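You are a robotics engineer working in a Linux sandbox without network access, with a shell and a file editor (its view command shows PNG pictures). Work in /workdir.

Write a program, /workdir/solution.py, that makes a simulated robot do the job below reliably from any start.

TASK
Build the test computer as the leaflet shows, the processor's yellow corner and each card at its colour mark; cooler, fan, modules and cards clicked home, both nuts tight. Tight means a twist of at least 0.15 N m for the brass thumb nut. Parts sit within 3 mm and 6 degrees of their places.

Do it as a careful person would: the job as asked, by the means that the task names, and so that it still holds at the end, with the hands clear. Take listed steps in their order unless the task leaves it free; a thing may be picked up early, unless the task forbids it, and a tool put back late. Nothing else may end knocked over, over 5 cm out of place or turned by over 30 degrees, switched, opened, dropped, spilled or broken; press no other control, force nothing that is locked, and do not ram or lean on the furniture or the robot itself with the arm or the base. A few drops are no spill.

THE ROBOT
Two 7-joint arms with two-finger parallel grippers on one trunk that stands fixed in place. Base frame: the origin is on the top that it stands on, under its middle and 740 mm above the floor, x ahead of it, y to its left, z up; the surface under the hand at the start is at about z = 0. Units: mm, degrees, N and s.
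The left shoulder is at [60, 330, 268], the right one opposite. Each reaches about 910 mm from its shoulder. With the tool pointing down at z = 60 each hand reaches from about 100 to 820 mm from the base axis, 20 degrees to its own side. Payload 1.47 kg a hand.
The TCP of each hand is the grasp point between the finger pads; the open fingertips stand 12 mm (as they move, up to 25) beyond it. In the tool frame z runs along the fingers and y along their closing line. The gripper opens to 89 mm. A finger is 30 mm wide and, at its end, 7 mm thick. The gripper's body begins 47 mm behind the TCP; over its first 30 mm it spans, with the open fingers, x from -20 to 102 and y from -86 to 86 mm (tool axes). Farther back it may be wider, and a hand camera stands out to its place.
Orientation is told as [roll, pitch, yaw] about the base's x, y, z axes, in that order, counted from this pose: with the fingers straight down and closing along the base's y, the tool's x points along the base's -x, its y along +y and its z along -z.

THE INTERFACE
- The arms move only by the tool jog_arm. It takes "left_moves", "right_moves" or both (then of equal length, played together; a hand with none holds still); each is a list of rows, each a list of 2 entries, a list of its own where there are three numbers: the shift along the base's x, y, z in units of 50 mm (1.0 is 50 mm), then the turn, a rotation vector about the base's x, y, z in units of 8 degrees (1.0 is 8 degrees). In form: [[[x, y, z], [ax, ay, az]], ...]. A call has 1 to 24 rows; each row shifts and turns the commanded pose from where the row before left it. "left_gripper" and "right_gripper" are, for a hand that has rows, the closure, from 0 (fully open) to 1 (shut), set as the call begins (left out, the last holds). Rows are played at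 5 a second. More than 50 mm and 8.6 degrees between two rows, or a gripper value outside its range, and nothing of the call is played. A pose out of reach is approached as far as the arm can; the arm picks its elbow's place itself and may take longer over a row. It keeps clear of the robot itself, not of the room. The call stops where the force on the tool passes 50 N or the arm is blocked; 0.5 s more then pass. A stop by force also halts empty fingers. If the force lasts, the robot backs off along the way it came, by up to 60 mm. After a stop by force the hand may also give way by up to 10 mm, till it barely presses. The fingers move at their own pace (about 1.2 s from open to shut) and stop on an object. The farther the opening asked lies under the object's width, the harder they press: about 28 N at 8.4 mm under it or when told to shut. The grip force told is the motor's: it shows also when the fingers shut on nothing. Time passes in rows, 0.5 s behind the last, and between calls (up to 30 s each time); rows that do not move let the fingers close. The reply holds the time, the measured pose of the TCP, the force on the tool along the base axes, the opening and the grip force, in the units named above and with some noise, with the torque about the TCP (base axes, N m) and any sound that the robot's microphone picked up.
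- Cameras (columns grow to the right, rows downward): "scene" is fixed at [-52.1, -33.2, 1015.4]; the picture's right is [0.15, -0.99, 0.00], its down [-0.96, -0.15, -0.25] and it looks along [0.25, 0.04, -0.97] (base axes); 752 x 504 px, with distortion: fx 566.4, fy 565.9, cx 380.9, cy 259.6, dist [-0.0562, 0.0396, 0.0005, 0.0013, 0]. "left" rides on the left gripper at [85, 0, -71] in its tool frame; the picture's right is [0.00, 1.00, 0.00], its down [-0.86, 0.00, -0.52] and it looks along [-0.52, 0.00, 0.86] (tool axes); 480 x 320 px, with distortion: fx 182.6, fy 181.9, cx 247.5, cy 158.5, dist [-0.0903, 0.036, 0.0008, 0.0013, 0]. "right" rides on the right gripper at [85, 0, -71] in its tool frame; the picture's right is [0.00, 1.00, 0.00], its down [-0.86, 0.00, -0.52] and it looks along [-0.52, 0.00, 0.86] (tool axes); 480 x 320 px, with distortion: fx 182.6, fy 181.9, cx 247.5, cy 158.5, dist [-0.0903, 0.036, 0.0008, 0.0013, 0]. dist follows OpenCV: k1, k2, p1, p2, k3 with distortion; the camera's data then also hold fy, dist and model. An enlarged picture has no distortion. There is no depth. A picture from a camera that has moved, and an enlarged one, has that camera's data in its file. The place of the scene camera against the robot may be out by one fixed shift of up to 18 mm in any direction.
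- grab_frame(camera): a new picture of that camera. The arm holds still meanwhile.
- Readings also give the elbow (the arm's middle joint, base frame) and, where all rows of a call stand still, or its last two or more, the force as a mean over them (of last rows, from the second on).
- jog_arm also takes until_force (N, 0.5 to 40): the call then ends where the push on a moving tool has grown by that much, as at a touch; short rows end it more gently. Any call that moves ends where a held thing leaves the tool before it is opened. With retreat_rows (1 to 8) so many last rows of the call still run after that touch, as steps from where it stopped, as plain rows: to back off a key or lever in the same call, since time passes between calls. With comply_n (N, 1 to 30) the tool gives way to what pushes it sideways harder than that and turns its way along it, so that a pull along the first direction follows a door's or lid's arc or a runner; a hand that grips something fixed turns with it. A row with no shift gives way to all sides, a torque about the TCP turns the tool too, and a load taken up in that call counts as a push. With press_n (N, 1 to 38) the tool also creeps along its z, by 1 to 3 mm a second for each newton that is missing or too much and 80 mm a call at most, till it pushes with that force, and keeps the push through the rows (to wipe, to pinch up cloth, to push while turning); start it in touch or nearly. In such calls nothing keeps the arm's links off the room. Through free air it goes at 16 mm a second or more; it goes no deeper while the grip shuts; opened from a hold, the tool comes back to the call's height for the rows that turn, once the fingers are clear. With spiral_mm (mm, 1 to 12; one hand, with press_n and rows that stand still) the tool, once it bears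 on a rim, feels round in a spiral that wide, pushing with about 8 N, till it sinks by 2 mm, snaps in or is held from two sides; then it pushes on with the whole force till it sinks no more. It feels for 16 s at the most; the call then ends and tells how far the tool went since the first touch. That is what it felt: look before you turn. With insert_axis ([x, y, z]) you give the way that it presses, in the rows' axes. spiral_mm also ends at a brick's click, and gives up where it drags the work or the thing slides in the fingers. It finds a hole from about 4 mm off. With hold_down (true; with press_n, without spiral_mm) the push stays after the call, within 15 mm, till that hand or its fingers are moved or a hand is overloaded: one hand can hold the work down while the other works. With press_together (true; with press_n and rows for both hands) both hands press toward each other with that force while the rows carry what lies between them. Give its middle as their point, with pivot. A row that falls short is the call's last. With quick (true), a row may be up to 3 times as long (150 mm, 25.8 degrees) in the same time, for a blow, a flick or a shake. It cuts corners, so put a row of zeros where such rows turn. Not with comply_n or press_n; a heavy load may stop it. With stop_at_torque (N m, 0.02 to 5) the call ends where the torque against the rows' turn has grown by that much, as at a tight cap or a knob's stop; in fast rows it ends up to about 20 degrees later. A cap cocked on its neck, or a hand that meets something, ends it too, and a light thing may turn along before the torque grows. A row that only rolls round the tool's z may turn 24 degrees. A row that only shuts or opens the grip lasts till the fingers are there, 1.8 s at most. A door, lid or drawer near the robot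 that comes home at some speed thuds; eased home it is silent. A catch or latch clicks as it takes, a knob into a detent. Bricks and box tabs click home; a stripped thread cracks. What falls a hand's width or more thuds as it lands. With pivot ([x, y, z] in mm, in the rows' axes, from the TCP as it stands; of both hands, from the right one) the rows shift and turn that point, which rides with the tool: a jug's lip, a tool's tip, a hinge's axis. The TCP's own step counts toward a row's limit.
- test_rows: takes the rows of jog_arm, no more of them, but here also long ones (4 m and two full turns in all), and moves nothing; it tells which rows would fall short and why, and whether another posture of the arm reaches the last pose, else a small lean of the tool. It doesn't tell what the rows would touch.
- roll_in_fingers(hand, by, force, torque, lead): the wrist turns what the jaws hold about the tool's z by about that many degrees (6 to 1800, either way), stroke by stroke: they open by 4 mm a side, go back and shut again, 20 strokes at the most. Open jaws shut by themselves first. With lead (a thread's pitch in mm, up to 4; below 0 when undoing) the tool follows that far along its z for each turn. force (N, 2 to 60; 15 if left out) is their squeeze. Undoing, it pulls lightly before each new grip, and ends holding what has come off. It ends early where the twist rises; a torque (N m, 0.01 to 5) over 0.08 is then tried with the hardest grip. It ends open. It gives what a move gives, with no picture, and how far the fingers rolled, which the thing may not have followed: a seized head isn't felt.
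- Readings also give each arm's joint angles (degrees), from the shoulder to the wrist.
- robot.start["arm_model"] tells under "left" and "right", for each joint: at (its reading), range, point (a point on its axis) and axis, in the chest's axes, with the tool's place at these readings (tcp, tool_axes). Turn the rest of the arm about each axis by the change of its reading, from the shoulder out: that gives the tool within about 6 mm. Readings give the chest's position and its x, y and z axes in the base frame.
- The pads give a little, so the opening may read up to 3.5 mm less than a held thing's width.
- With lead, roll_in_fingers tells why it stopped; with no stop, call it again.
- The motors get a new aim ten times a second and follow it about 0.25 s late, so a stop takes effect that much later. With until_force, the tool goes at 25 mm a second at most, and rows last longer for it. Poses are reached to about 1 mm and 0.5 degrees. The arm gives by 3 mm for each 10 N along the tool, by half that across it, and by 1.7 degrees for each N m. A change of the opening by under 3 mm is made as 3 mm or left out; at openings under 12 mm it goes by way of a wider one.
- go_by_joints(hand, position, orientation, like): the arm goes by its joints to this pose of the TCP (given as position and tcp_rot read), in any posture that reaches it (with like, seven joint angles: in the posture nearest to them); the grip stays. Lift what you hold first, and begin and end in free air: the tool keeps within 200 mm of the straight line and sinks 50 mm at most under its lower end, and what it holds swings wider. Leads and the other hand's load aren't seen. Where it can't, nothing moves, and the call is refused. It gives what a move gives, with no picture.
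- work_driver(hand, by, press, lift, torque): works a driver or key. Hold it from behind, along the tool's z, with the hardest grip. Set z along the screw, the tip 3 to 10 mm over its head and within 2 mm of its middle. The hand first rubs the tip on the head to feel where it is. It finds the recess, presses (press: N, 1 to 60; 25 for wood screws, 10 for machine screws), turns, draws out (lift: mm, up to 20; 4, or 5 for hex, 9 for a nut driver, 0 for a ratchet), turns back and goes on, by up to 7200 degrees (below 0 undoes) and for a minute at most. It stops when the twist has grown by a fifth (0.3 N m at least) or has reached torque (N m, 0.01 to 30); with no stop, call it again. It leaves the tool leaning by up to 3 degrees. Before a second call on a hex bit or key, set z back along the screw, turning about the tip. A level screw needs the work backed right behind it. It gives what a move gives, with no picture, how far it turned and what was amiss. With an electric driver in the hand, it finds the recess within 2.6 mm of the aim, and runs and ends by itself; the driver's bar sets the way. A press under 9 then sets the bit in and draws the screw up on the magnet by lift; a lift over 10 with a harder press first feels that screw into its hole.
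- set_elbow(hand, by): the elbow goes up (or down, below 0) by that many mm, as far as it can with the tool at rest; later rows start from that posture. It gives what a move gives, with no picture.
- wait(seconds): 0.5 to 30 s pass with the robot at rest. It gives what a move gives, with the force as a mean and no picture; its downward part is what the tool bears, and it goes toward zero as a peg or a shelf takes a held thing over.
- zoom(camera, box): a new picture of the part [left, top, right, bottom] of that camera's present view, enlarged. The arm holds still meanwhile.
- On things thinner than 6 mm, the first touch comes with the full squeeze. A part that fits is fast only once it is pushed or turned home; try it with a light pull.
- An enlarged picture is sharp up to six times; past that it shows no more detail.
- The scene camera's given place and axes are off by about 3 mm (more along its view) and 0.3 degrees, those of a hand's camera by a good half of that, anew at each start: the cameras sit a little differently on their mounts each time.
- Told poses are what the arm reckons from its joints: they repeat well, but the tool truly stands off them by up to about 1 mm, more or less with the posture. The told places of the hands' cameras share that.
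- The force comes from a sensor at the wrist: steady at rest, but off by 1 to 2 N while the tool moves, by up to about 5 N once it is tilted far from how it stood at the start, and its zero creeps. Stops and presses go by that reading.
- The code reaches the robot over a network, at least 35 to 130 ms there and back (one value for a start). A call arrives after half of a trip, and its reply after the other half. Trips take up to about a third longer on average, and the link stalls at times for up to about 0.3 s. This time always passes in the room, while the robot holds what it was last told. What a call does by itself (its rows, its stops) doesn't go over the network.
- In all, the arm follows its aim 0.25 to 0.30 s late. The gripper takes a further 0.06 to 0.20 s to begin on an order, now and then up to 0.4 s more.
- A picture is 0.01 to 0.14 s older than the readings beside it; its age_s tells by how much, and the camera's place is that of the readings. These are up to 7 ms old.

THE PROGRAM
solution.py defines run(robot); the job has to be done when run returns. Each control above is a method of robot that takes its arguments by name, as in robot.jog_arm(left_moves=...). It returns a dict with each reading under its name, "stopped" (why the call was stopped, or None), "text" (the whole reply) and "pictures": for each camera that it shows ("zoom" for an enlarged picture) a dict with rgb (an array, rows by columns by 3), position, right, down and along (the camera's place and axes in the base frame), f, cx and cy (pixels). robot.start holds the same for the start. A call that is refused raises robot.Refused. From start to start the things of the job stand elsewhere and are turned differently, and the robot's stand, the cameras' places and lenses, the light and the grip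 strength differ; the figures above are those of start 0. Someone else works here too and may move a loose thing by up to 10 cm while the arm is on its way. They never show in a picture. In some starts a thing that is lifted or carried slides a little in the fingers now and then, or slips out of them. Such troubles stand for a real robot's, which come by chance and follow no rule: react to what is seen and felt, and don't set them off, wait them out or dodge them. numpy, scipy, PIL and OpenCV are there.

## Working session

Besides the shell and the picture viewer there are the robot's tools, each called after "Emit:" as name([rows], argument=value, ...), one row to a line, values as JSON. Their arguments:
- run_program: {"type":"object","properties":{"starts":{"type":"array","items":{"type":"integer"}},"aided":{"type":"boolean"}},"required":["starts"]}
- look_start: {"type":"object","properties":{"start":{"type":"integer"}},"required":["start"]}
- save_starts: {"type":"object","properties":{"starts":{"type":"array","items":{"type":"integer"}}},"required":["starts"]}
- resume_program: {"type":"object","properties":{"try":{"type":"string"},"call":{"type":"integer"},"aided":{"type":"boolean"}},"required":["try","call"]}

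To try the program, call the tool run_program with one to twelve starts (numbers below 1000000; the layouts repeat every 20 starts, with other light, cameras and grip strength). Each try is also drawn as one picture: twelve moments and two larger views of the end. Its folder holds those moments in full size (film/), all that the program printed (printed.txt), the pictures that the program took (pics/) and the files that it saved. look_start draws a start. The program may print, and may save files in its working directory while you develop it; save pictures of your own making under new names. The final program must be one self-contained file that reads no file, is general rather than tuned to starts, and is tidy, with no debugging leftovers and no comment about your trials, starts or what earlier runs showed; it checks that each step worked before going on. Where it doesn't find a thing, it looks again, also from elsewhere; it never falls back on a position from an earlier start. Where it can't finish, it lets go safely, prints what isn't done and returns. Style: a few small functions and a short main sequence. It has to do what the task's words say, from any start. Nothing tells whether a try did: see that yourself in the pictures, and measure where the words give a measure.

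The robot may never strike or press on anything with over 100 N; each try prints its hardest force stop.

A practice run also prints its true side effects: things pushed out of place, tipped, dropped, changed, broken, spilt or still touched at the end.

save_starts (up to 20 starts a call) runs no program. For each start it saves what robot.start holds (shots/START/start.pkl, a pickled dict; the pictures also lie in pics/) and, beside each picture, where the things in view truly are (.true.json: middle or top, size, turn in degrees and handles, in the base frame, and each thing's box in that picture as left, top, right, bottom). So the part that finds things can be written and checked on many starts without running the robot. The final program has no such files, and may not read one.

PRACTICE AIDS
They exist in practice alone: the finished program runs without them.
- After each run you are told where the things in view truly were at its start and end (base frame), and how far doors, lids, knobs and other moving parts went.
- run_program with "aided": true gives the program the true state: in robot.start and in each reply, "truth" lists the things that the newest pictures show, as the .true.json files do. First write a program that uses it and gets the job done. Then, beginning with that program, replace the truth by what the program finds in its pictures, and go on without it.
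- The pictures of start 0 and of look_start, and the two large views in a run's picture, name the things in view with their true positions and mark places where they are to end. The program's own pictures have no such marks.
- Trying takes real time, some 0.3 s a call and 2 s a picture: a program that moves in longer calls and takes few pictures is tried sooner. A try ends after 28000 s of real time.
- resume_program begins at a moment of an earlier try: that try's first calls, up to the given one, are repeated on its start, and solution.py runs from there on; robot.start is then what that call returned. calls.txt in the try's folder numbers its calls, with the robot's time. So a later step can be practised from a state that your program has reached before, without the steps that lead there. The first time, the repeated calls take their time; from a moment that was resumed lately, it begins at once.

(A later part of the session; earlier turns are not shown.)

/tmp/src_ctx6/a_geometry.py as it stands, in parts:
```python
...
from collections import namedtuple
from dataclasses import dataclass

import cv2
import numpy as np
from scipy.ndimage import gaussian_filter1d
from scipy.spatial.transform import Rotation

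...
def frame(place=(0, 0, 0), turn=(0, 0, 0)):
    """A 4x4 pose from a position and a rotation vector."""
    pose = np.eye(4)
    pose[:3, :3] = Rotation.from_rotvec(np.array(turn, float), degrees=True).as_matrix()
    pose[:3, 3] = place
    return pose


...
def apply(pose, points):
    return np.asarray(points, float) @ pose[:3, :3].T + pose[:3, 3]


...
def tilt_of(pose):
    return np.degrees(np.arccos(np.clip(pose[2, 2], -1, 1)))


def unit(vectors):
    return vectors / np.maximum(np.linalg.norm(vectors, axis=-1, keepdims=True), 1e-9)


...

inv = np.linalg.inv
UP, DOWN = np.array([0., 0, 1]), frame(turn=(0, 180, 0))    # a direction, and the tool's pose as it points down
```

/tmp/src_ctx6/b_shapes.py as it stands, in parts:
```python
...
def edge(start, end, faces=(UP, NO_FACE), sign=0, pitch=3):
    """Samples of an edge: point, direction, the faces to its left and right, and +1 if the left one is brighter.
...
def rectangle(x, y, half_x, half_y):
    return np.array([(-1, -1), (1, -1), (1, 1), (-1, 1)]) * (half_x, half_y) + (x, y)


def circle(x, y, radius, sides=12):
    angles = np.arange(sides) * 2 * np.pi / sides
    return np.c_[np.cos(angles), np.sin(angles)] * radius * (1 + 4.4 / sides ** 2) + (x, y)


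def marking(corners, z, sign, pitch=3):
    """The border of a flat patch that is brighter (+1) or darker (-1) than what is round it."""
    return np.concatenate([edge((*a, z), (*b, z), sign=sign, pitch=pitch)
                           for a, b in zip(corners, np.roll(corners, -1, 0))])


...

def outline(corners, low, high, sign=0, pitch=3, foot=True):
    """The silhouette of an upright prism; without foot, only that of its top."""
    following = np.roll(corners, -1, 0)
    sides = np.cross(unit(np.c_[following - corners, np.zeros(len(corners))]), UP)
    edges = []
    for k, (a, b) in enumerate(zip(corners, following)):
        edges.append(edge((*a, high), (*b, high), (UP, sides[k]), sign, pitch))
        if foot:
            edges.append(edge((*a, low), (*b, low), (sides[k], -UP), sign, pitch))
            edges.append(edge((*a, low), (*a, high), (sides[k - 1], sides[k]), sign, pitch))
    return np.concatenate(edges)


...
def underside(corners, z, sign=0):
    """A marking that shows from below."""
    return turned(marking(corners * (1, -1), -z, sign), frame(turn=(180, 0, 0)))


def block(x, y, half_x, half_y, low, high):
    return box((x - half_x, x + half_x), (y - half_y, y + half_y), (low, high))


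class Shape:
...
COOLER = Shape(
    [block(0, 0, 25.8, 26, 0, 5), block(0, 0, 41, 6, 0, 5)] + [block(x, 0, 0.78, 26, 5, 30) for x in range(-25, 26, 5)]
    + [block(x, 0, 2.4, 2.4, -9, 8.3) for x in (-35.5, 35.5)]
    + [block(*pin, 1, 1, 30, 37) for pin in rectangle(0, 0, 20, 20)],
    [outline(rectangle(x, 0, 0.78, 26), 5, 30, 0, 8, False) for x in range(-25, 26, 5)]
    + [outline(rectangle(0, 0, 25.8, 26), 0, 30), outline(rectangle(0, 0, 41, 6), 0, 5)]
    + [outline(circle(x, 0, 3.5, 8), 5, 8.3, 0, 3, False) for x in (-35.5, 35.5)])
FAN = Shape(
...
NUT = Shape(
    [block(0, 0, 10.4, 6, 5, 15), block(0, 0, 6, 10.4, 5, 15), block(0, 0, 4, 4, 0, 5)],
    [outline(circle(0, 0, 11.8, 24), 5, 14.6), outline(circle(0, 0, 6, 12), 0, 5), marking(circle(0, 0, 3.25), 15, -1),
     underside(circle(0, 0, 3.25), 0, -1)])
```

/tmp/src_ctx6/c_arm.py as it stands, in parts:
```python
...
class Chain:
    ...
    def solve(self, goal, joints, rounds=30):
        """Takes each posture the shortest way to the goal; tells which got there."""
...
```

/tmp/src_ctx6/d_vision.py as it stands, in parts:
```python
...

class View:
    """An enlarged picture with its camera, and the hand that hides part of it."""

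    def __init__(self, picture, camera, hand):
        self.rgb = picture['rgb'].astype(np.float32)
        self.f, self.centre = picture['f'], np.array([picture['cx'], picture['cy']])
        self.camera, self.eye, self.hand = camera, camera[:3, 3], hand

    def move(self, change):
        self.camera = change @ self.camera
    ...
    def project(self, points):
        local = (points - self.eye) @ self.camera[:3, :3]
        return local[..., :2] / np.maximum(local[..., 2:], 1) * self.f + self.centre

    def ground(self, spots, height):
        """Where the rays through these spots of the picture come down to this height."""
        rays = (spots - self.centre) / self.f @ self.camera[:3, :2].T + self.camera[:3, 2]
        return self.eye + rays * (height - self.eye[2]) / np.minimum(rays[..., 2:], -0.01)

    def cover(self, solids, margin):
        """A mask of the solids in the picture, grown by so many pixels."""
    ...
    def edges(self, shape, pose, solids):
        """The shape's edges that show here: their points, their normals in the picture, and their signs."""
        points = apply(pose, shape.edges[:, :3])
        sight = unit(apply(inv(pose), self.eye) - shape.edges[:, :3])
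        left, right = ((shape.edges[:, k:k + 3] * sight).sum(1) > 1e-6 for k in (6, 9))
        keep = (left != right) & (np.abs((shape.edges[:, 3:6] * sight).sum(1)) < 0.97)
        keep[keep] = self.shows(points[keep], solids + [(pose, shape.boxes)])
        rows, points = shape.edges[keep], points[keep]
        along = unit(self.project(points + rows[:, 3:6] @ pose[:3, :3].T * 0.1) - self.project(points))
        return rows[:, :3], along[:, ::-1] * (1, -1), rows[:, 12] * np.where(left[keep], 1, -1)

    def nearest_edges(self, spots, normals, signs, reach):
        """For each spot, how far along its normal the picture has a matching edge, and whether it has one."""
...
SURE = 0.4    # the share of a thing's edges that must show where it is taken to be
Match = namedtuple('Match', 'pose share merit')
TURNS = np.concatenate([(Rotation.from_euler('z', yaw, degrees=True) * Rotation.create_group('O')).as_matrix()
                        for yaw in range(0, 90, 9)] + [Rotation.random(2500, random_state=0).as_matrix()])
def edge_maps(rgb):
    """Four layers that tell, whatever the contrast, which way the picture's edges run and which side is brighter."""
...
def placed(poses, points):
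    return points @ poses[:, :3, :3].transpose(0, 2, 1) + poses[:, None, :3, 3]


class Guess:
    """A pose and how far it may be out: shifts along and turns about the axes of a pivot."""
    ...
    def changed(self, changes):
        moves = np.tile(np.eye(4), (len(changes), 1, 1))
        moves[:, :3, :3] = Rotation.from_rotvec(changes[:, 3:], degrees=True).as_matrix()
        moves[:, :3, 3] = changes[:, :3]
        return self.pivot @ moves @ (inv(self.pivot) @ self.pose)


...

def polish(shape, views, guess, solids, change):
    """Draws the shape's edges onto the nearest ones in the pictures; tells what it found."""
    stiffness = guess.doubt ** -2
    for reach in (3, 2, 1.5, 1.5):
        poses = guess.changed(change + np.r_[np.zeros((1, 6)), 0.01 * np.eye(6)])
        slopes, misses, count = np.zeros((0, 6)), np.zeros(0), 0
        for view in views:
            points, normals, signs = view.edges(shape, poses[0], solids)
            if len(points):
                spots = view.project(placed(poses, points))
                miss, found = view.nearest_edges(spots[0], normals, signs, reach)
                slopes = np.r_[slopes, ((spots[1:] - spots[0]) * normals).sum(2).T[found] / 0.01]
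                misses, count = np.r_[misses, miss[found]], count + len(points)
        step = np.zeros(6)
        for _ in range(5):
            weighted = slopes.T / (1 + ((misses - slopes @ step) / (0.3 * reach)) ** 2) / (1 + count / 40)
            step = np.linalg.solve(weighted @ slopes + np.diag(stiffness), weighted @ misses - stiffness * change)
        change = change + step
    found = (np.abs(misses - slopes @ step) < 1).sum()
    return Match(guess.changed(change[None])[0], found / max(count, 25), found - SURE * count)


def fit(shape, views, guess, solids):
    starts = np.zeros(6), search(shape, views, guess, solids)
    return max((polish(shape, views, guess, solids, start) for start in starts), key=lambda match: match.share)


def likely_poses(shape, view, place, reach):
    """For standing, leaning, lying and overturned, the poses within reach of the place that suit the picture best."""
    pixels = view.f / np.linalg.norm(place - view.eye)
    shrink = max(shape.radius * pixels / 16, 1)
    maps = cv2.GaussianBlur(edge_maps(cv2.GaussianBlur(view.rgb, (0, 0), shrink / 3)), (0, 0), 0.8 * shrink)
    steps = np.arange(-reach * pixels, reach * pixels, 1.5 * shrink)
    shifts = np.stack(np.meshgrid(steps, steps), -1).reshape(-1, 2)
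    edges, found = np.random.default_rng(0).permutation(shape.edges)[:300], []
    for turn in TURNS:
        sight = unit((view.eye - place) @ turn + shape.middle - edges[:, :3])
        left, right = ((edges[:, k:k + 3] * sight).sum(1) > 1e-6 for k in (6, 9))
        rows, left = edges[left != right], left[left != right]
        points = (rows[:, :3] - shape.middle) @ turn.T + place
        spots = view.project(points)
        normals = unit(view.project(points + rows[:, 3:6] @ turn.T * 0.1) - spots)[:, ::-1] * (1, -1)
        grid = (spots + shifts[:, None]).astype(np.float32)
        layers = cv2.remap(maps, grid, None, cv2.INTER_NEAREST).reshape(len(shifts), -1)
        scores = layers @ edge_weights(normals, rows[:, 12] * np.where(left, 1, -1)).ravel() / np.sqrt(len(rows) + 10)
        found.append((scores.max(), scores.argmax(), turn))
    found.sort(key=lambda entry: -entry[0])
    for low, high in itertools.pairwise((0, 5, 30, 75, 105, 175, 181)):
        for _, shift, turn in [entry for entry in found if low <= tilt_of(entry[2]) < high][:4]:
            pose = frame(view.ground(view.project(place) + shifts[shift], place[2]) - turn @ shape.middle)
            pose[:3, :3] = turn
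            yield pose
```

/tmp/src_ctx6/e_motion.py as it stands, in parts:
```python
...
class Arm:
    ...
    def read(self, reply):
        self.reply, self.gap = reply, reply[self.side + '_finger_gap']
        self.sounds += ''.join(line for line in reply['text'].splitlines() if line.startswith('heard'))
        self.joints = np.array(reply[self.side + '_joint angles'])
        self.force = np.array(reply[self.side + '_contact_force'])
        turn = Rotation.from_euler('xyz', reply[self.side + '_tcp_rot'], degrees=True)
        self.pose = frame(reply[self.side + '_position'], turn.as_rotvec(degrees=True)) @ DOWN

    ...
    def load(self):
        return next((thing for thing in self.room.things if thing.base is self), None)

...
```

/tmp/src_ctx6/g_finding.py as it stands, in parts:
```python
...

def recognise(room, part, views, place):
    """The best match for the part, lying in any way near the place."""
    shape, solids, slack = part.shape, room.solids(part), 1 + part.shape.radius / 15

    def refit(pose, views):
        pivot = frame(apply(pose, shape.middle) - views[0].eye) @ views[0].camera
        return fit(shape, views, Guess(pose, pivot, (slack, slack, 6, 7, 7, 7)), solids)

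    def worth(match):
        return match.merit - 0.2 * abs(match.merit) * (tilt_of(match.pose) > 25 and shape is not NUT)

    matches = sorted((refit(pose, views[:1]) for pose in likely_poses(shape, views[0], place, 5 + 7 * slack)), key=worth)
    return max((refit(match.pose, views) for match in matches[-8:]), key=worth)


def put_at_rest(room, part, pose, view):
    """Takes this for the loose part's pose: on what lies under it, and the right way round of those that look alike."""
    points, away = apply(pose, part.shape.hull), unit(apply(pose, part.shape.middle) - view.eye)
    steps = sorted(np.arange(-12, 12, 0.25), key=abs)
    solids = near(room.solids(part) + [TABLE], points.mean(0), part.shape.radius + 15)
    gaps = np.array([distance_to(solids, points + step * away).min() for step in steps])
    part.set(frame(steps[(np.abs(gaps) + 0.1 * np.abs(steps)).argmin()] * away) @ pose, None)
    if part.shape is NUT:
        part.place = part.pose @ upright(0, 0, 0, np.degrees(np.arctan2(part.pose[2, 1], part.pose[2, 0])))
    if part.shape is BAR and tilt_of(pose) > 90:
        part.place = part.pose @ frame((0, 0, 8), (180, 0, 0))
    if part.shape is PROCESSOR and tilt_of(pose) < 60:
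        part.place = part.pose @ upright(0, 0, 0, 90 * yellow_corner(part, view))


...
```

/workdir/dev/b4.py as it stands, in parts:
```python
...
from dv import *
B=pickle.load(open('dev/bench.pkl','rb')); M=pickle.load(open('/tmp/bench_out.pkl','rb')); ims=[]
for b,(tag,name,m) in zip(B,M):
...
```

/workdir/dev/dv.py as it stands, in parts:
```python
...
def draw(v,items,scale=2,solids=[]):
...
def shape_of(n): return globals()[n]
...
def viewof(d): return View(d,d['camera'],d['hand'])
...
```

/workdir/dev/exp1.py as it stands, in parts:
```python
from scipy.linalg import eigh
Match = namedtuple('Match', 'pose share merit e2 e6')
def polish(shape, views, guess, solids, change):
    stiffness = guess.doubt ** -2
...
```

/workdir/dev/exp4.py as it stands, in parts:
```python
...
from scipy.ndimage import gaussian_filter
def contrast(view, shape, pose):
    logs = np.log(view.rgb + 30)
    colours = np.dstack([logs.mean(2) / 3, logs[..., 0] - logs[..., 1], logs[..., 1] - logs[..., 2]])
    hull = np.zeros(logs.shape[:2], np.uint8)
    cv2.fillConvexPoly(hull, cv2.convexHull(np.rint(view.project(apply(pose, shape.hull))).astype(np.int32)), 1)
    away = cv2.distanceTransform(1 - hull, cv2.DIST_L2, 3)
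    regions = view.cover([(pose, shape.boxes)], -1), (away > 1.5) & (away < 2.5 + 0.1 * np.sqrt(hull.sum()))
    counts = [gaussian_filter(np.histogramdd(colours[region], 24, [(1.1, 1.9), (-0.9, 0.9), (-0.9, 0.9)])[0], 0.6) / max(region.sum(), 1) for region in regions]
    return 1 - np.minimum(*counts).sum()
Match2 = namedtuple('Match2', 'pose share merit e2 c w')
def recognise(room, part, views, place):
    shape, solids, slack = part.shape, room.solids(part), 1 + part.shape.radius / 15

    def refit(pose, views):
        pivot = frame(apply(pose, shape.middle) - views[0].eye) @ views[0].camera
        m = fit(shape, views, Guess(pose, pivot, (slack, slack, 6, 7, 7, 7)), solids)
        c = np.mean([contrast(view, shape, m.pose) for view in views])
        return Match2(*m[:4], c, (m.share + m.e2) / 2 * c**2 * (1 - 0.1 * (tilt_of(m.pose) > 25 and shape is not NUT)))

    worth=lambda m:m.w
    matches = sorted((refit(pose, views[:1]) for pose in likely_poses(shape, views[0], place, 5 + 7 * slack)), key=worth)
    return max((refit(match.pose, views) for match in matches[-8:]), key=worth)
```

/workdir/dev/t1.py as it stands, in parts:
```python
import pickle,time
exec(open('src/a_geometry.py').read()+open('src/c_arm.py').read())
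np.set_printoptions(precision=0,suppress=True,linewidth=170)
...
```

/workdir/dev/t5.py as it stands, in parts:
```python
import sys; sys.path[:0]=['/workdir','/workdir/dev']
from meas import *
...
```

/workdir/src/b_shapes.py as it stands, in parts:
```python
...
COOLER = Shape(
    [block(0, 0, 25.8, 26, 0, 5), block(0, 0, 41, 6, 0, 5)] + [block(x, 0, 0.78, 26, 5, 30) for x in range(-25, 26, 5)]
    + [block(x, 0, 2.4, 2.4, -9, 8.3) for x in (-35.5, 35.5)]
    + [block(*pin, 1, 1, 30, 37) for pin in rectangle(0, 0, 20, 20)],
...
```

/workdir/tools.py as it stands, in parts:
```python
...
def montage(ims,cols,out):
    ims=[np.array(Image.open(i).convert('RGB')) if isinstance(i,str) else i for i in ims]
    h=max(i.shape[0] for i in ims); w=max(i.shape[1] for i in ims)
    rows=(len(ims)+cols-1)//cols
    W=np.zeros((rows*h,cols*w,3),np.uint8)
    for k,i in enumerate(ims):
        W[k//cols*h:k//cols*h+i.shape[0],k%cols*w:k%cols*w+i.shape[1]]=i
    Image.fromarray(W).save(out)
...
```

View /workdir/v/a.png

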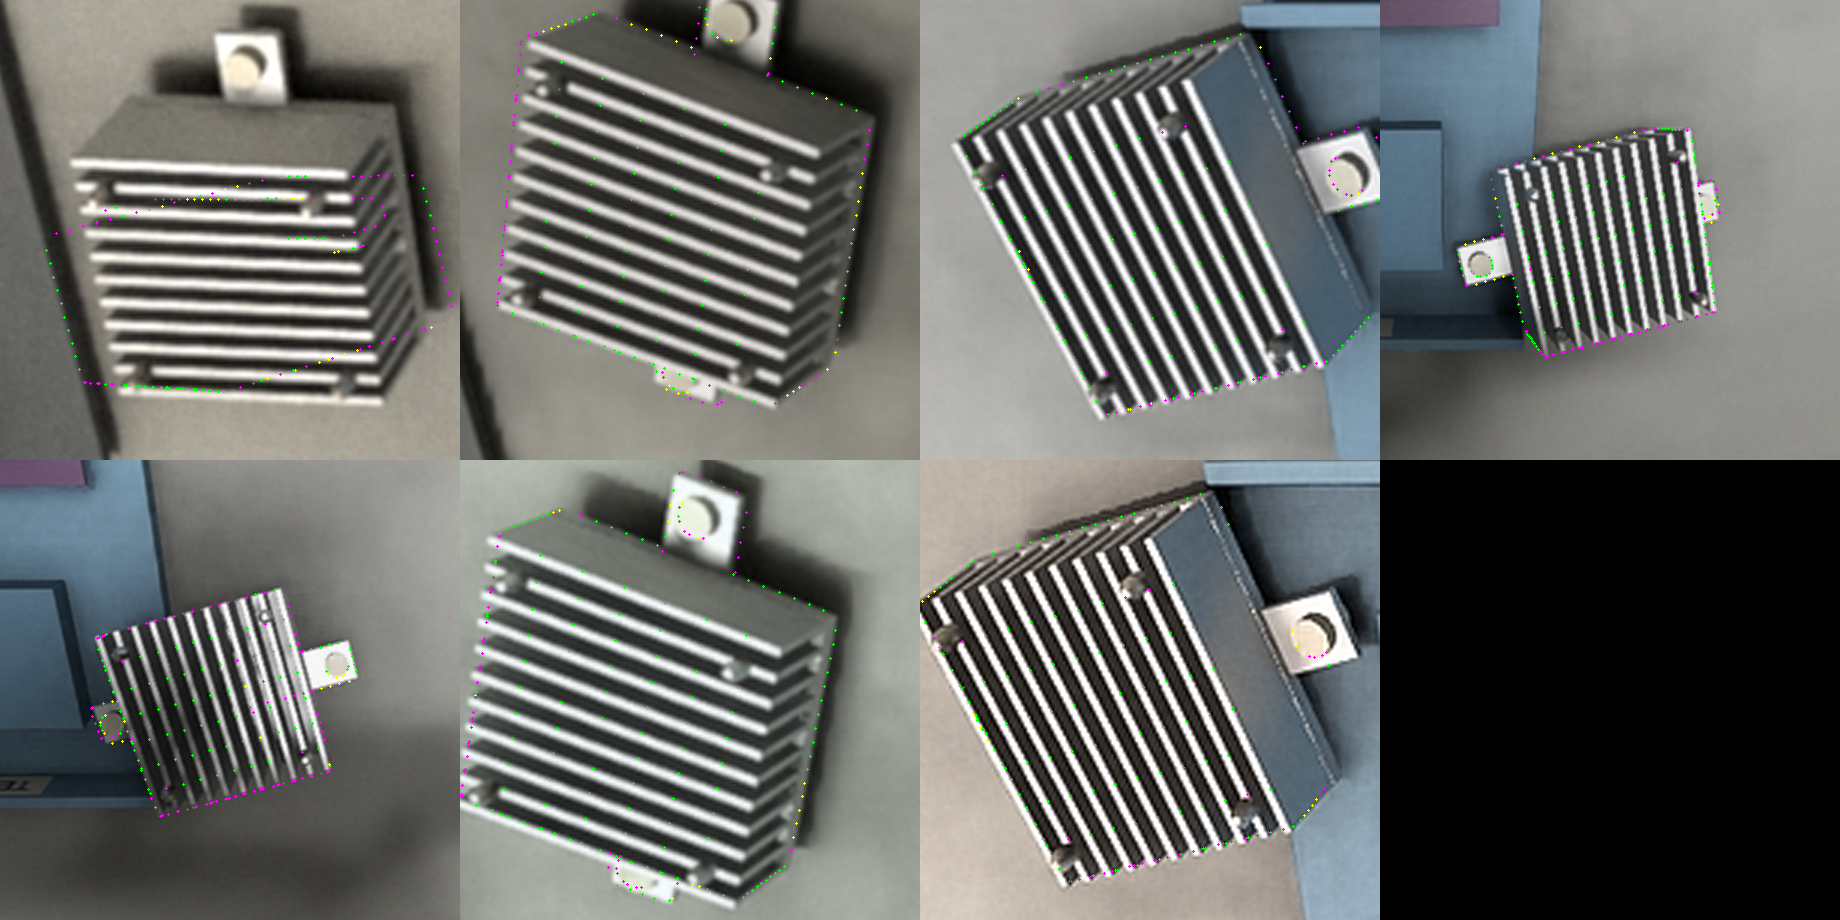

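```bash
cd /workdir && python3 - <<'E'
import re
def sub(path,old,new):
    s=open(path).read(); assert s.count(old)==1,(path,old,s.count(old)); open(path,'w').write(s.replace(old,new))
sub('src/a_geometry.py','from scipy.ndimage import gaussian_filter1d\n','from scipy.linalg import eigh\nfrom scipy.ndimage import gaussian_filter, gaussian_filter1d\n')
sub('src/b_shapes.py','''    [outline(rectangle(x, 0, 0.78, 26), 5, 30, 0, 8, False) for x in range(-25, 26, 5)]
    + [outline(rectangle(0, 0, 25.8, 26), 0, 30), outline(rectangle(0, 0, 41, 6), 0, 5)]
''','''    [edge((x + 0.78 * k, -26 * k, 30), (x + 0.78 * k, 26 * k, 30), sign=1, pitch=12)
     for x in range(-25, 26, 5) for k in (-1, 1)]
    + [outline(rectangle(0, 0, 25.8, 26), 0, 30, top=False), outline(rectangle(0, 0, 41, 6), 0, 5, 0, 2)]
''')
sub('src/b_shapes.py','''def outline(corners, low, high, sign=0, pitch=3, foot=True):
    """The silhouette of an upright prism; without foot, only that of its top."""''','''def outline(corners, low, high, sign=0, pitch=3, foot=True, top=True):
    """The silhouette of an upright prism: that of its top, and that of its sides and foot."""''')
sub('src/b_shapes.py','''        edges.append(edge((*a, high), (*b, high), (UP, sides[k]), sign, pitch))
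''','''        if top:
            edges.append(edge((*a, high), (*b, high), (UP, sides[k]), sign, pitch))
''')
sub('src/b_shapes.py','''outline(circle(0, 0, 6, 12), 0, 5), marking(circle(0, 0, 3.25), 15, -1),
     underside(''','''outline(circle(0, 0, 6, 12), 0, 5, top=False),
     marking(circle(0, 0, 3.25), 15, -1), underside(''')
sub('src/d_vision.py','''        left, right = ((shape.edges[:, k:k + 3] * sight).sum(1) > 1e-6 for k in (6, 9))
        keep = (left != right) & (np.abs((shape.edges[:, 3:6] * sight).sum(1)) < 0.97)
''','''        left, keep = facing(shape.edges, sight)
''')
sub('src/d_vision.py','''class View:
''','''def facing(edges, sight):
    """For edges seen along these lines: whether the left face shows, and whether the edge stands out."""
    along, left, right = ((edges[:, k:k + 3] * sight).sum(1) for k in (3, 6, 9))
    grazed = (np.abs(along) > 0.97) | (right == 0) & (left < 0.2)
    return left > 1e-6, ((left > 1e-6) != (right > 1e-6)) & ~grazed


class View:
''')
s=open('src/d_vision.py').read()
i=s.index('def polish('); j=s.index('def fit(')
s=s[:i]+'''def polish(shape, views, guess, solids, change):
    """Draws the shape's edges onto the nearest ones in the pictures; tells what it found."""
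    stiffness = guess.doubt ** -2
    for reach in (3, 2, 1.5, 1.5):
        poses = guess.changed(change + np.r_[np.zeros((1, 6)), 0.01 * np.eye(6)])
        slopes, misses, seen = np.zeros((0, 6)), np.zeros(0), np.zeros(0, bool)
        for view in views:
            points, normals, signs = view.edges(shape, poses[0], solids)
            if len(points):
                spots = view.project(placed(poses, points))
                miss, found = view.nearest_edges(spots[0], normals, signs, reach)
                slopes = np.r_[slopes, ((spots[1:] - spots[0]) * normals).sum(2).T / 0.01]
                misses, seen = np.r_[misses, miss], np.r_[seen, found]
        step = np.zeros(6)
        for _ in range(5):
            weighted = slopes.T * seen / (1 + ((misses - slopes @ step) / (0.3 * reach)) ** 2) / (1 + len(seen) / 40)
            step = np.linalg.solve(weighted @ slopes + np.diag(stiffness), weighted @ misses - stiffness * change)
        change = change + step
    seen &= np.abs(misses - slopes @ step) < 1
    shifts = slopes[:, :2]
    least = eigh(shifts[seen].T @ shifts[seen], shifts.T @ shifts + 10 * np.eye(2), eigvals_only=True)[0]
    return Match(guess.changed(change[None])[0], seen.sum() / max(len(seen), 25), least)


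'''+s[j:]
s=s.replace("Match = namedtuple('Match', 'pose share merit')","Match = namedtuple('Match', 'pose share least')    # least: the share among those that run in the worst direction")
i=s.index('def likely_poses(')
s=s[:i]+'''def contrast(view, shape, pose):
    """How little the colours within the shape's outline have in common with those round it, from 0 to 1."""
    logs = np.log(view.rgb + 30)
    colours = np.dstack([logs.mean(2) * 0.75 - 3.4, np.diff(logs)])
    hull = cv2.convexHull(np.rint(view.project(apply(pose, shape.hull))).astype(np.int32))
    outside = cv2.fillConvexPoly(np.ones(logs.shape[:2], np.uint8), hull, 0)
    away = cv2.distanceTransform(outside, cv2.DIST_L2, 3)
    regions = view.cover([(pose, shape.boxes)], -1), (away > 1.5) & (away < 2.5 + 0.1 * np.sqrt((outside == 0).sum()))
    counts = [np.histogramdd(colours[region], 24, [(-0.9, 0.9)] * 3)[0] / max(region.sum(), 1) for region in regions]
    return 1 - np.minimum(*(gaussian_filter(count, 0.6) for count in counts)).sum()


def coarse_maps(view, blur):
    """The directions of the picture's edges, at a scale of so many pixels, with little regard to soft shadows."""
    logs = 180 * np.log(view.rgb + 30)
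    maps = sum(edge_maps(cv2.GaussianBlur(picture, (0, 0), blur / 3) - 0.7 * cv2.GaussianBlur(picture, (0, 0), 3 * blur))
               for picture in (view.rgb, logs - logs.mean(2, keepdims=True)))
    return cv2.GaussianBlur(maps[..., :2], (0, 0), 0.8 * blur)


def likely_poses(shape, view, place, reach):
    """For standing, leaning, lying and overturned, the poses within reach of the place that suit the picture best."""
    pixels = view.f / np.linalg.norm(place - view.eye)
    blur = max(shape.radius * pixels / 16, 1)
    maps, steps = coarse_maps(view, blur), np.arange(-reach * pixels, reach * pixels, 1.5 * blur)
    shifts = np.stack(np.meshgrid(steps, steps), -1).reshape(-1, 2)
    edges, found = np.random.default_rng(0).permutation(shape.edges)[:300], []
    for turn in TURNS:
        rows = edges[facing(edges, unit((view.eye - place) @ turn + shape.middle - edges[:, :3]))[1]]
        points = (rows[:, :3] - shape.middle) @ turn.T + place
        spots = view.project(points)
        x, y = unit(view.project(points + rows[:, 3:6] @ turn.T * 0.1) - spots).T
        layers = cv2.remap(maps, (spots + shifts[:, None]).astype(np.float32), None, cv2.INTER_NEAREST)
        scores = layers.reshape(len(shifts), -1) @ np.c_[y * y - x * x, -2 * x * y].ravel() / np.sqrt(len(rows) + 10)
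        found.append((scores.max(), shifts[scores.argmax()], turn))
    found.sort(key=lambda entry: -entry[0])
    for low, high in itertools.pairwise((0, 5, 30, 75, 105, 175, 181)):
        taken = []
        for _, shift, turn in found:
            axes = turn[:, 2] if shape is NUT else turn
            if low <= tilt_of(turn) < high and len(taken) < 4 and all(np.abs(axes - old).max() > 0.3 for old in taken):
                taken.append(axes)
                pose = frame(view.ground(view.project(place) + shift, place[2]) - turn @ shape.middle)
                pose[:3, :3] = turn
                yield pose
'''
open('src/d_vision.py','w').write(s)
s=open('src/g_finding.py').read()
i=s.index('def recognise('); j=s.index('def put_at_rest(')
s=s[:i]+'''def recognise(room, part, views, place):
    """How surely the part lies near the place, in any way, from 0 to 1; and its likeliest pose."""
    shape, solids, slack = part.shape, room.solids(part), 1 + part.shape.radius / 15

    def refit(pose, views):
        pivot = frame(apply(pose, shape.middle) - views[0].eye) @ views[0].camera
        pose, share, least = fit(shape, views, Guess(pose, pivot, (slack, slack, 6, 7, 7, 7)), solids)
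        usual = 1 if tilt_of(pose) < 25 or shape is NUT else 0.85
        return usual * (share + least) / 2 * np.mean([contrast(view, shape, pose) for view in views]) ** 2, pose

    rough = sorted((refit(pose, views[:1]) for pose in likely_poses(shape, views[0], place, 5 + 7 * slack)), key=first)
    return max((refit(pose, views) for _, pose in rough[-8:]), key=first)


'''+s[j:]
open('src/g_finding.py','w').write(s)
sub('src/a_geometry.py','inv = np.linalg.inv\n','inv, first = np.linalg.inv, itemgetter(0)\n')
sub('src/a_geometry.py','from dataclasses import dataclass\n','from dataclasses import dataclass\nfrom operator import itemgetter\n')
E
grep -n "first" src/*.py | grep -v '"""' | head -30
cat > dev/bench.py <<'E'
import os,dv
for x in os.environ.get("EXP","").split(): exec(open("dev/%s.py"%x).read(),vars(dv))
from dv import *
from multiprocessing import Pool
B=pickle.load(open(os.environ.get('B','dev/bench.pkl'),'rb'))
class R:
    def __init__(s,b): s.b=b
    def solids(s,*a): return s.b['solids']
class P:
    def __init__(s,b): s.shape=shape_of(b['name'])
def one(b):
    cv2.setNumThreads(1); t=time.time(); V=[viewof(d) for d in b['views']]; m=recognise(R(b),P(b),V,b['place'])
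    return m,time.time()-t
if __name__=='__main__':
    if len(sys.argv)>1: B=[b for b in B if any(a in b['name']+' '+b['tag'] for a in sys.argv[1:])]
    with Pool(2) as p: M=p.map(one,B,1)
    ims=[]; rows={}
    for b,((w,pose),t) in zip(B,M):
        sh=shape_of(b['name']); v=viewof(b['views'][0]); s='%.2f'%w
        if b['centre'] is None: rows.setdefault('NEG',[]).append(b['name'][:3]+' '+s); bad=False
        else:
            e=np.linalg.norm(v.project(apply(pose,sh.middle))-v.project(b['centre']))/v.f*np.linalg.norm(b['centre']-v.eye); dt=tilt_of(pose)-b['tilt']
            bad=e>6 or abs(dt)>12
            rows.setdefault(b['name']+(' near' if len(b['views'])>1 else ''),[]).append(('[BAD %s t%.0f/%s e%.0f %s]'%(b['tag'],tilt_of(pose),b['tilt'],e,s)) if bad else '%s(%s%+.0f)'%(s,b['tilt'],dt))
        if bad or os.environ.get('ALL') and b['centre'] is not None:
            z=2; u=(v.project(b['place'])*z).round().astype(int)
            ims.append(cv2.copyMakeBorder(draw(v,[(sh,pose)],z,b['solids']),200,200,200,200,0)[u[1]:u[1]+400,u[0]:u[0]+400].copy())
    for k,r in rows.items(): print(k,' '.join(r))
    print('time',np.mean([t for m,t in M]))
    if ims: montage(ims[:12],4,'v/a.png')
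E
time OMP_NUM_THREADS=1 ALL=1 python3 dev/bench.py COO
```

```text
src/a_geometry.py:45:def turn_between(first, second):
src/a_geometry.py:46:    return Rotation.from_matrix(second[:3, :3] @ first[:3, :3].T).as_rotvec(degrees=True)
src/a_geometry.py:108:inv, first = np.linalg.inv, itemgetter(0)
src/b_shapes.py:137:    first, last = tongue
src/b_shapes.py:138:    corners = np.array([(half, 0), (-half, 0), (-half, -height), (first, -height), (first, -foot), (last, -foot),
src/c_arm.py:57:def ball_gaps(first, first_radii, second, second_radii):
src/c_arm.py:58:    apart = np.linalg.norm(first[..., :, None, :] - second[..., None, :, :], axis=-1)
src/c_arm.py:59:    return (apart - first_radii[:, None] - second_radii).min((-1, -2))
src/f_room.py:35:    tips: tuple         # heights on the part for the fingertips, the firmest first
src/f_room.py:39:    entry: float        # from first touching its seat to home
src/g_finding.py:36:def nearest_first(room, point):
src/g_finding.py:74:        view = nearest_first(room, thing.middle)[0].look(thing.pose[:3, 3], 170)
src/g_finding.py:82:    matches = [fit(loaded, [wide[nearest_first(room, pose[:3, 3])[0]]], Guess(pose, pose, (6, 6, 0.3, 0.1, 0.1, 3)), [])
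src/g_finding.py:168:    rough = sorted((refit(pose, views[:1]) for pose in likely_poses(shape, views[0], place, 5 + 7 * slack)), key=first)
src/g_finding.py:169:    return max((refit(pose, views) for _, pose in rough[-8:]), key=first)
src/g_finding.py:237:        if not part.found or not any(is_there(room, arm, part) for arm in nearest_first(room, part.middle)):
COOLER [BAD 40 r  far t63/0 e9 0.12] 0.26(0+3) 0.44(15-0) 0.28(0+2) 0.39(15+0)
COOLER near [BAD 44 r near t98/15 e8 0.08]
NEG COO 0.08 COO 0.14 COO 0.13 COO 0.29 FAN 0.06 PRO 0.04 FAN 0.08 PRO 0.16
time 5.612762689590454
real	0m40.516s
user	1m14.011s
sys	0m4.903s
```

View /workdir/v/a.png

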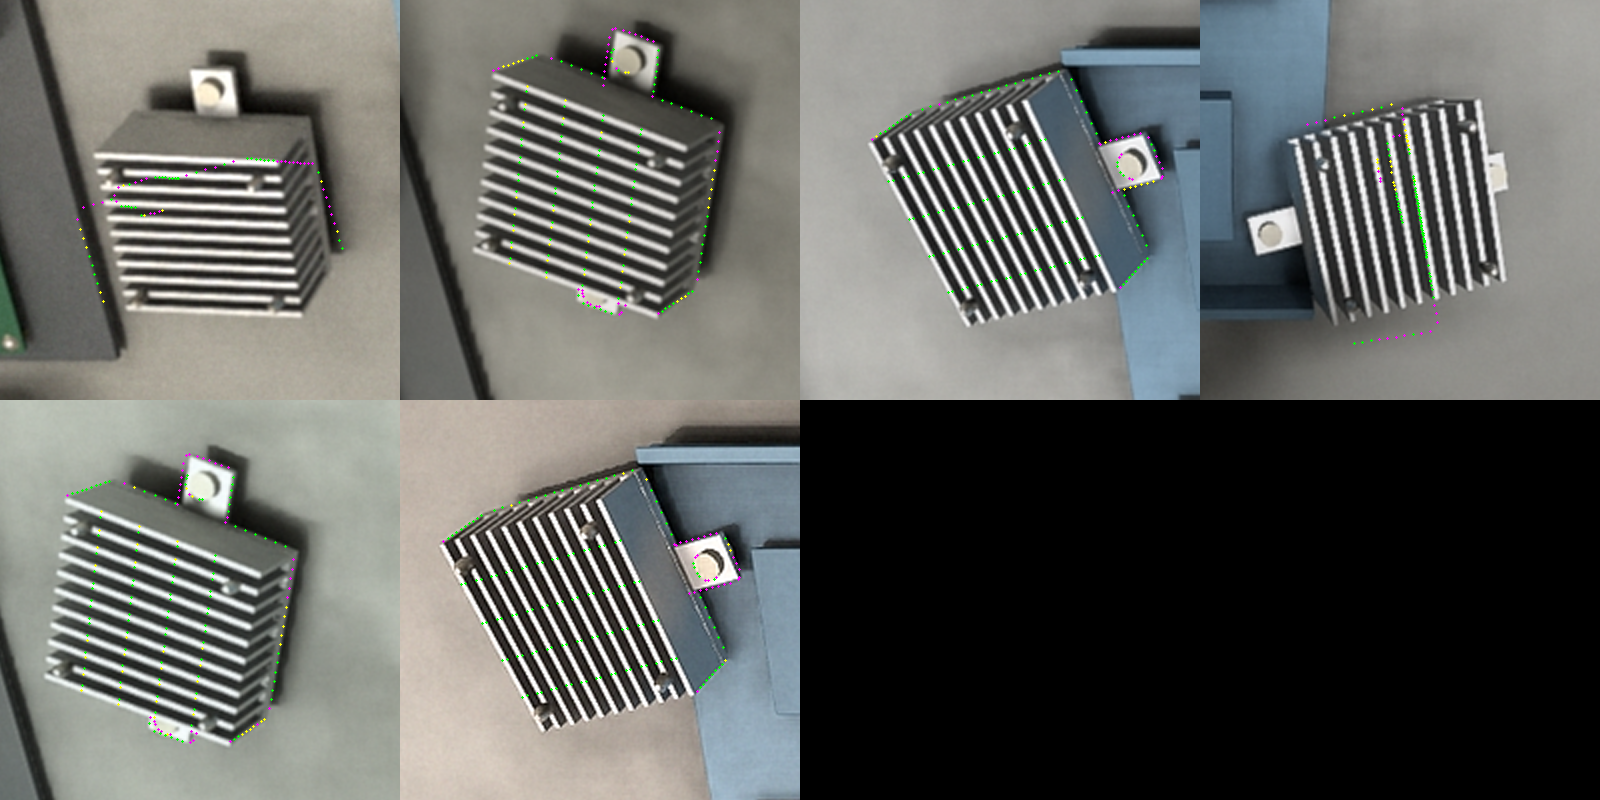

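```bash
cd /workdir && cat > dev/b5.py <<'E'
from dv import *
B=pickle.load(open('dev/bench.pkl','rb')); M=pickle.load(open('/tmp/bench_out.pkl','rb'))
cases=[(b,m[0]) for b,(tag,name,m) in zip(B,M) if name=='COOLER' and b['centre'] is not None and abs(tilt_of(m[0])-b['tilt'])<6]
def mk(L,W,lo,hi,hr,hz):
    return Shape(COOLER.boxes[[0,*range(2,13)]].tolist()+[block(0,0,L,W,lo,hi)],[edge((x + 0.78 * k, -26 * k, 30), (x + 0.78 * k, 26 * k, 30), sign=1, pitch=12) for x in range(-25, 26, 5) for k in (-1, 1)]+[outline(rectangle(0, 0, 25.8, 26), 0, 30, top=False), outline(rectangle(0, 0, L, W), lo, hi, 0, 1.5)]+[outline(circle(x, 0, hr, 8), hi, hz, 0, 3, False) for x in (-35.5, 35.5)])
def score(p):
    sh=mk(*p); t=0
    for b,pose in cases:
        V=[viewof(d) for d in b['views']]; g=Guess(pose,frame(apply(pose,sh.middle)),(1,1,1,1,1,1))
        t+=polish(sh,V,g,b['solids'],np.zeros(6)).share
    return t/len(cases)
p=np.array([41,6,0,5,3.5,8.3]); best=score(p); print(best)
for it in range(3):
    for k in range(6):
        for d in (-2,-1,-.5,.5,1,2):
            q=p.copy(); q[k]+=d*(1 if it<2 else .5)
            if q[3]<=q[2]+.5 or q[5]<=q[3]+.5 or q[2]<0: continue
            s=score(q)
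            if s>best+.002: best,p=s,q
    print(p,best)
E
OMP_NUM_THREADS=1 python3 dev/b5.py
```

```text
0.7565268494945915
[40.   5.5  0.   3.   3.5  8.3] 0.8066085023921745
[40.5  5.5  0.   3.5  3.5  7.3] 0.8204717429195112
[40.5   5.75  0.    3.5   3.5   7.3 ] 0.8259002229015838
```

```bash
cd /workdir && cat > dev/ed.py <<'E'
def sub(path,old,new,n=1):
    path=path if '/' in path else __import__('glob').glob('/workdir/src/%s_*.py'%path)[0]
    s=open(path).read(); assert s.count(old)==n,(path,old,s.count(old)); open(path,'w').write(s.replace(old,new))
def between(path,a,b,new):
    path=path if '/' in path else __import__('glob').glob('/workdir/src/%s_*.py'%path)[0]
    s=open(path).read(); i=s.index(a); j=s.index(b,i+1) if b else len(s); open(path,'w').write(s[:i]+new+s[j:])
E
cat > /tmp/e.py <<'E'
import sys; sys.path.insert(0,'/workdir/dev'); from ed import *
sub('b','''    + [outline(rectangle(0, 0, 25.8, 26), 0, 30, top=False), outline(rectangle(0, 0, 41, 6), 0, 5, 0, 2)]
    + [outline(circle(x, 0, 3.5, 8), 5, 8.3, 0, 3, False) for x in (-35.5, 35.5)])''','''    + [outline(rectangle(0, 0, 25.8, 26), 0, 30, 0, 4), outline(rectangle(0, 0, 40.5, 5.75), 0, 3.4, 0, 2)]
    + [outline(circle(x, 0, 3.5, 8), 3.4, 7.6, 0, 3, False) for x in (-35.5, 35.5)])''')
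sub('b','block(0, 0, 41, 6, 0, 5)]','block(0, 0, 40.5, 5.75, 0, 3.4)]')
sub('b','-9, 8.3)','-9, 7.6)')
sub('d','''        layers = cv2.remap(maps, (spots + shifts[:, None]).astype(np.float32), None, cv2.INTER_NEAREST)
        scores = layers.reshape(len(shifts), -1) @ np.c_[y * y - x * x, -2 * x * y].ravel() / np.sqrt(len(rows) + 10)
''','''        ways = np.c_[y * y - x * x, -2 * x * y]
        ways /= 1 + ways @ ways.mean(0, keepdims=True).T    # rare directions count for more
        layers = cv2.remap(maps, (spots + shifts[:, None]).astype(np.float32), None, cv2.INTER_NEAREST)
        scores = layers.reshape(len(shifts), -1) @ ways.ravel() / np.sqrt((ways ** 2).sum() + 10)
''')
E
python3 /tmp/e.py; time OMP_NUM_THREADS=1 python3 dev/bench.py
```

```text
COOLER 0.13(0+2) 0.24(0+5) 0.43(15+1) 0.26(0+2) 0.28(15+8)
FAN 0.72(0+1) 0.60(0+1) 0.34(0+3) 0.51(0+2) 0.85(0+0) 0.81(0+1)
NUT 0.88(44+1) 0.91(0+1) 0.86(44+3) 0.81(44+3) 0.79(0+4) 0.88(0+3) 0.75(51+1) 0.72(51+2) 0.42(90+9) [BAD 104 #44 t76/90 e4 0.55] 0.58(90-2) [BAD 105 #44 t55/90 e3 0.65] 0.70(53+2)
NUT near 0.64(44-0) 0.73(44+0) 0.65(0+1) 0.58(51-0)
PROCESSOR 0.88(0+0) 0.87(21-5)
FAN near 0.53(0+2)
COOLER near 0.34(15-0)
NEG COO 0.06 FAN 0.05 FAN 0.13 FAN 0.13 NUT 0.04 COO 0.20 NUT 0.05 NUT 0.11 COO 0.19 PRO 0.20 COO 0.21 PRO 0.24 FAN 0.06 PRO 0.03 FAN 0.11 PRO 0.11
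time 5.417820930480957
real	2m11.307s
user	4m5.940s
sys	0m13.202s
```

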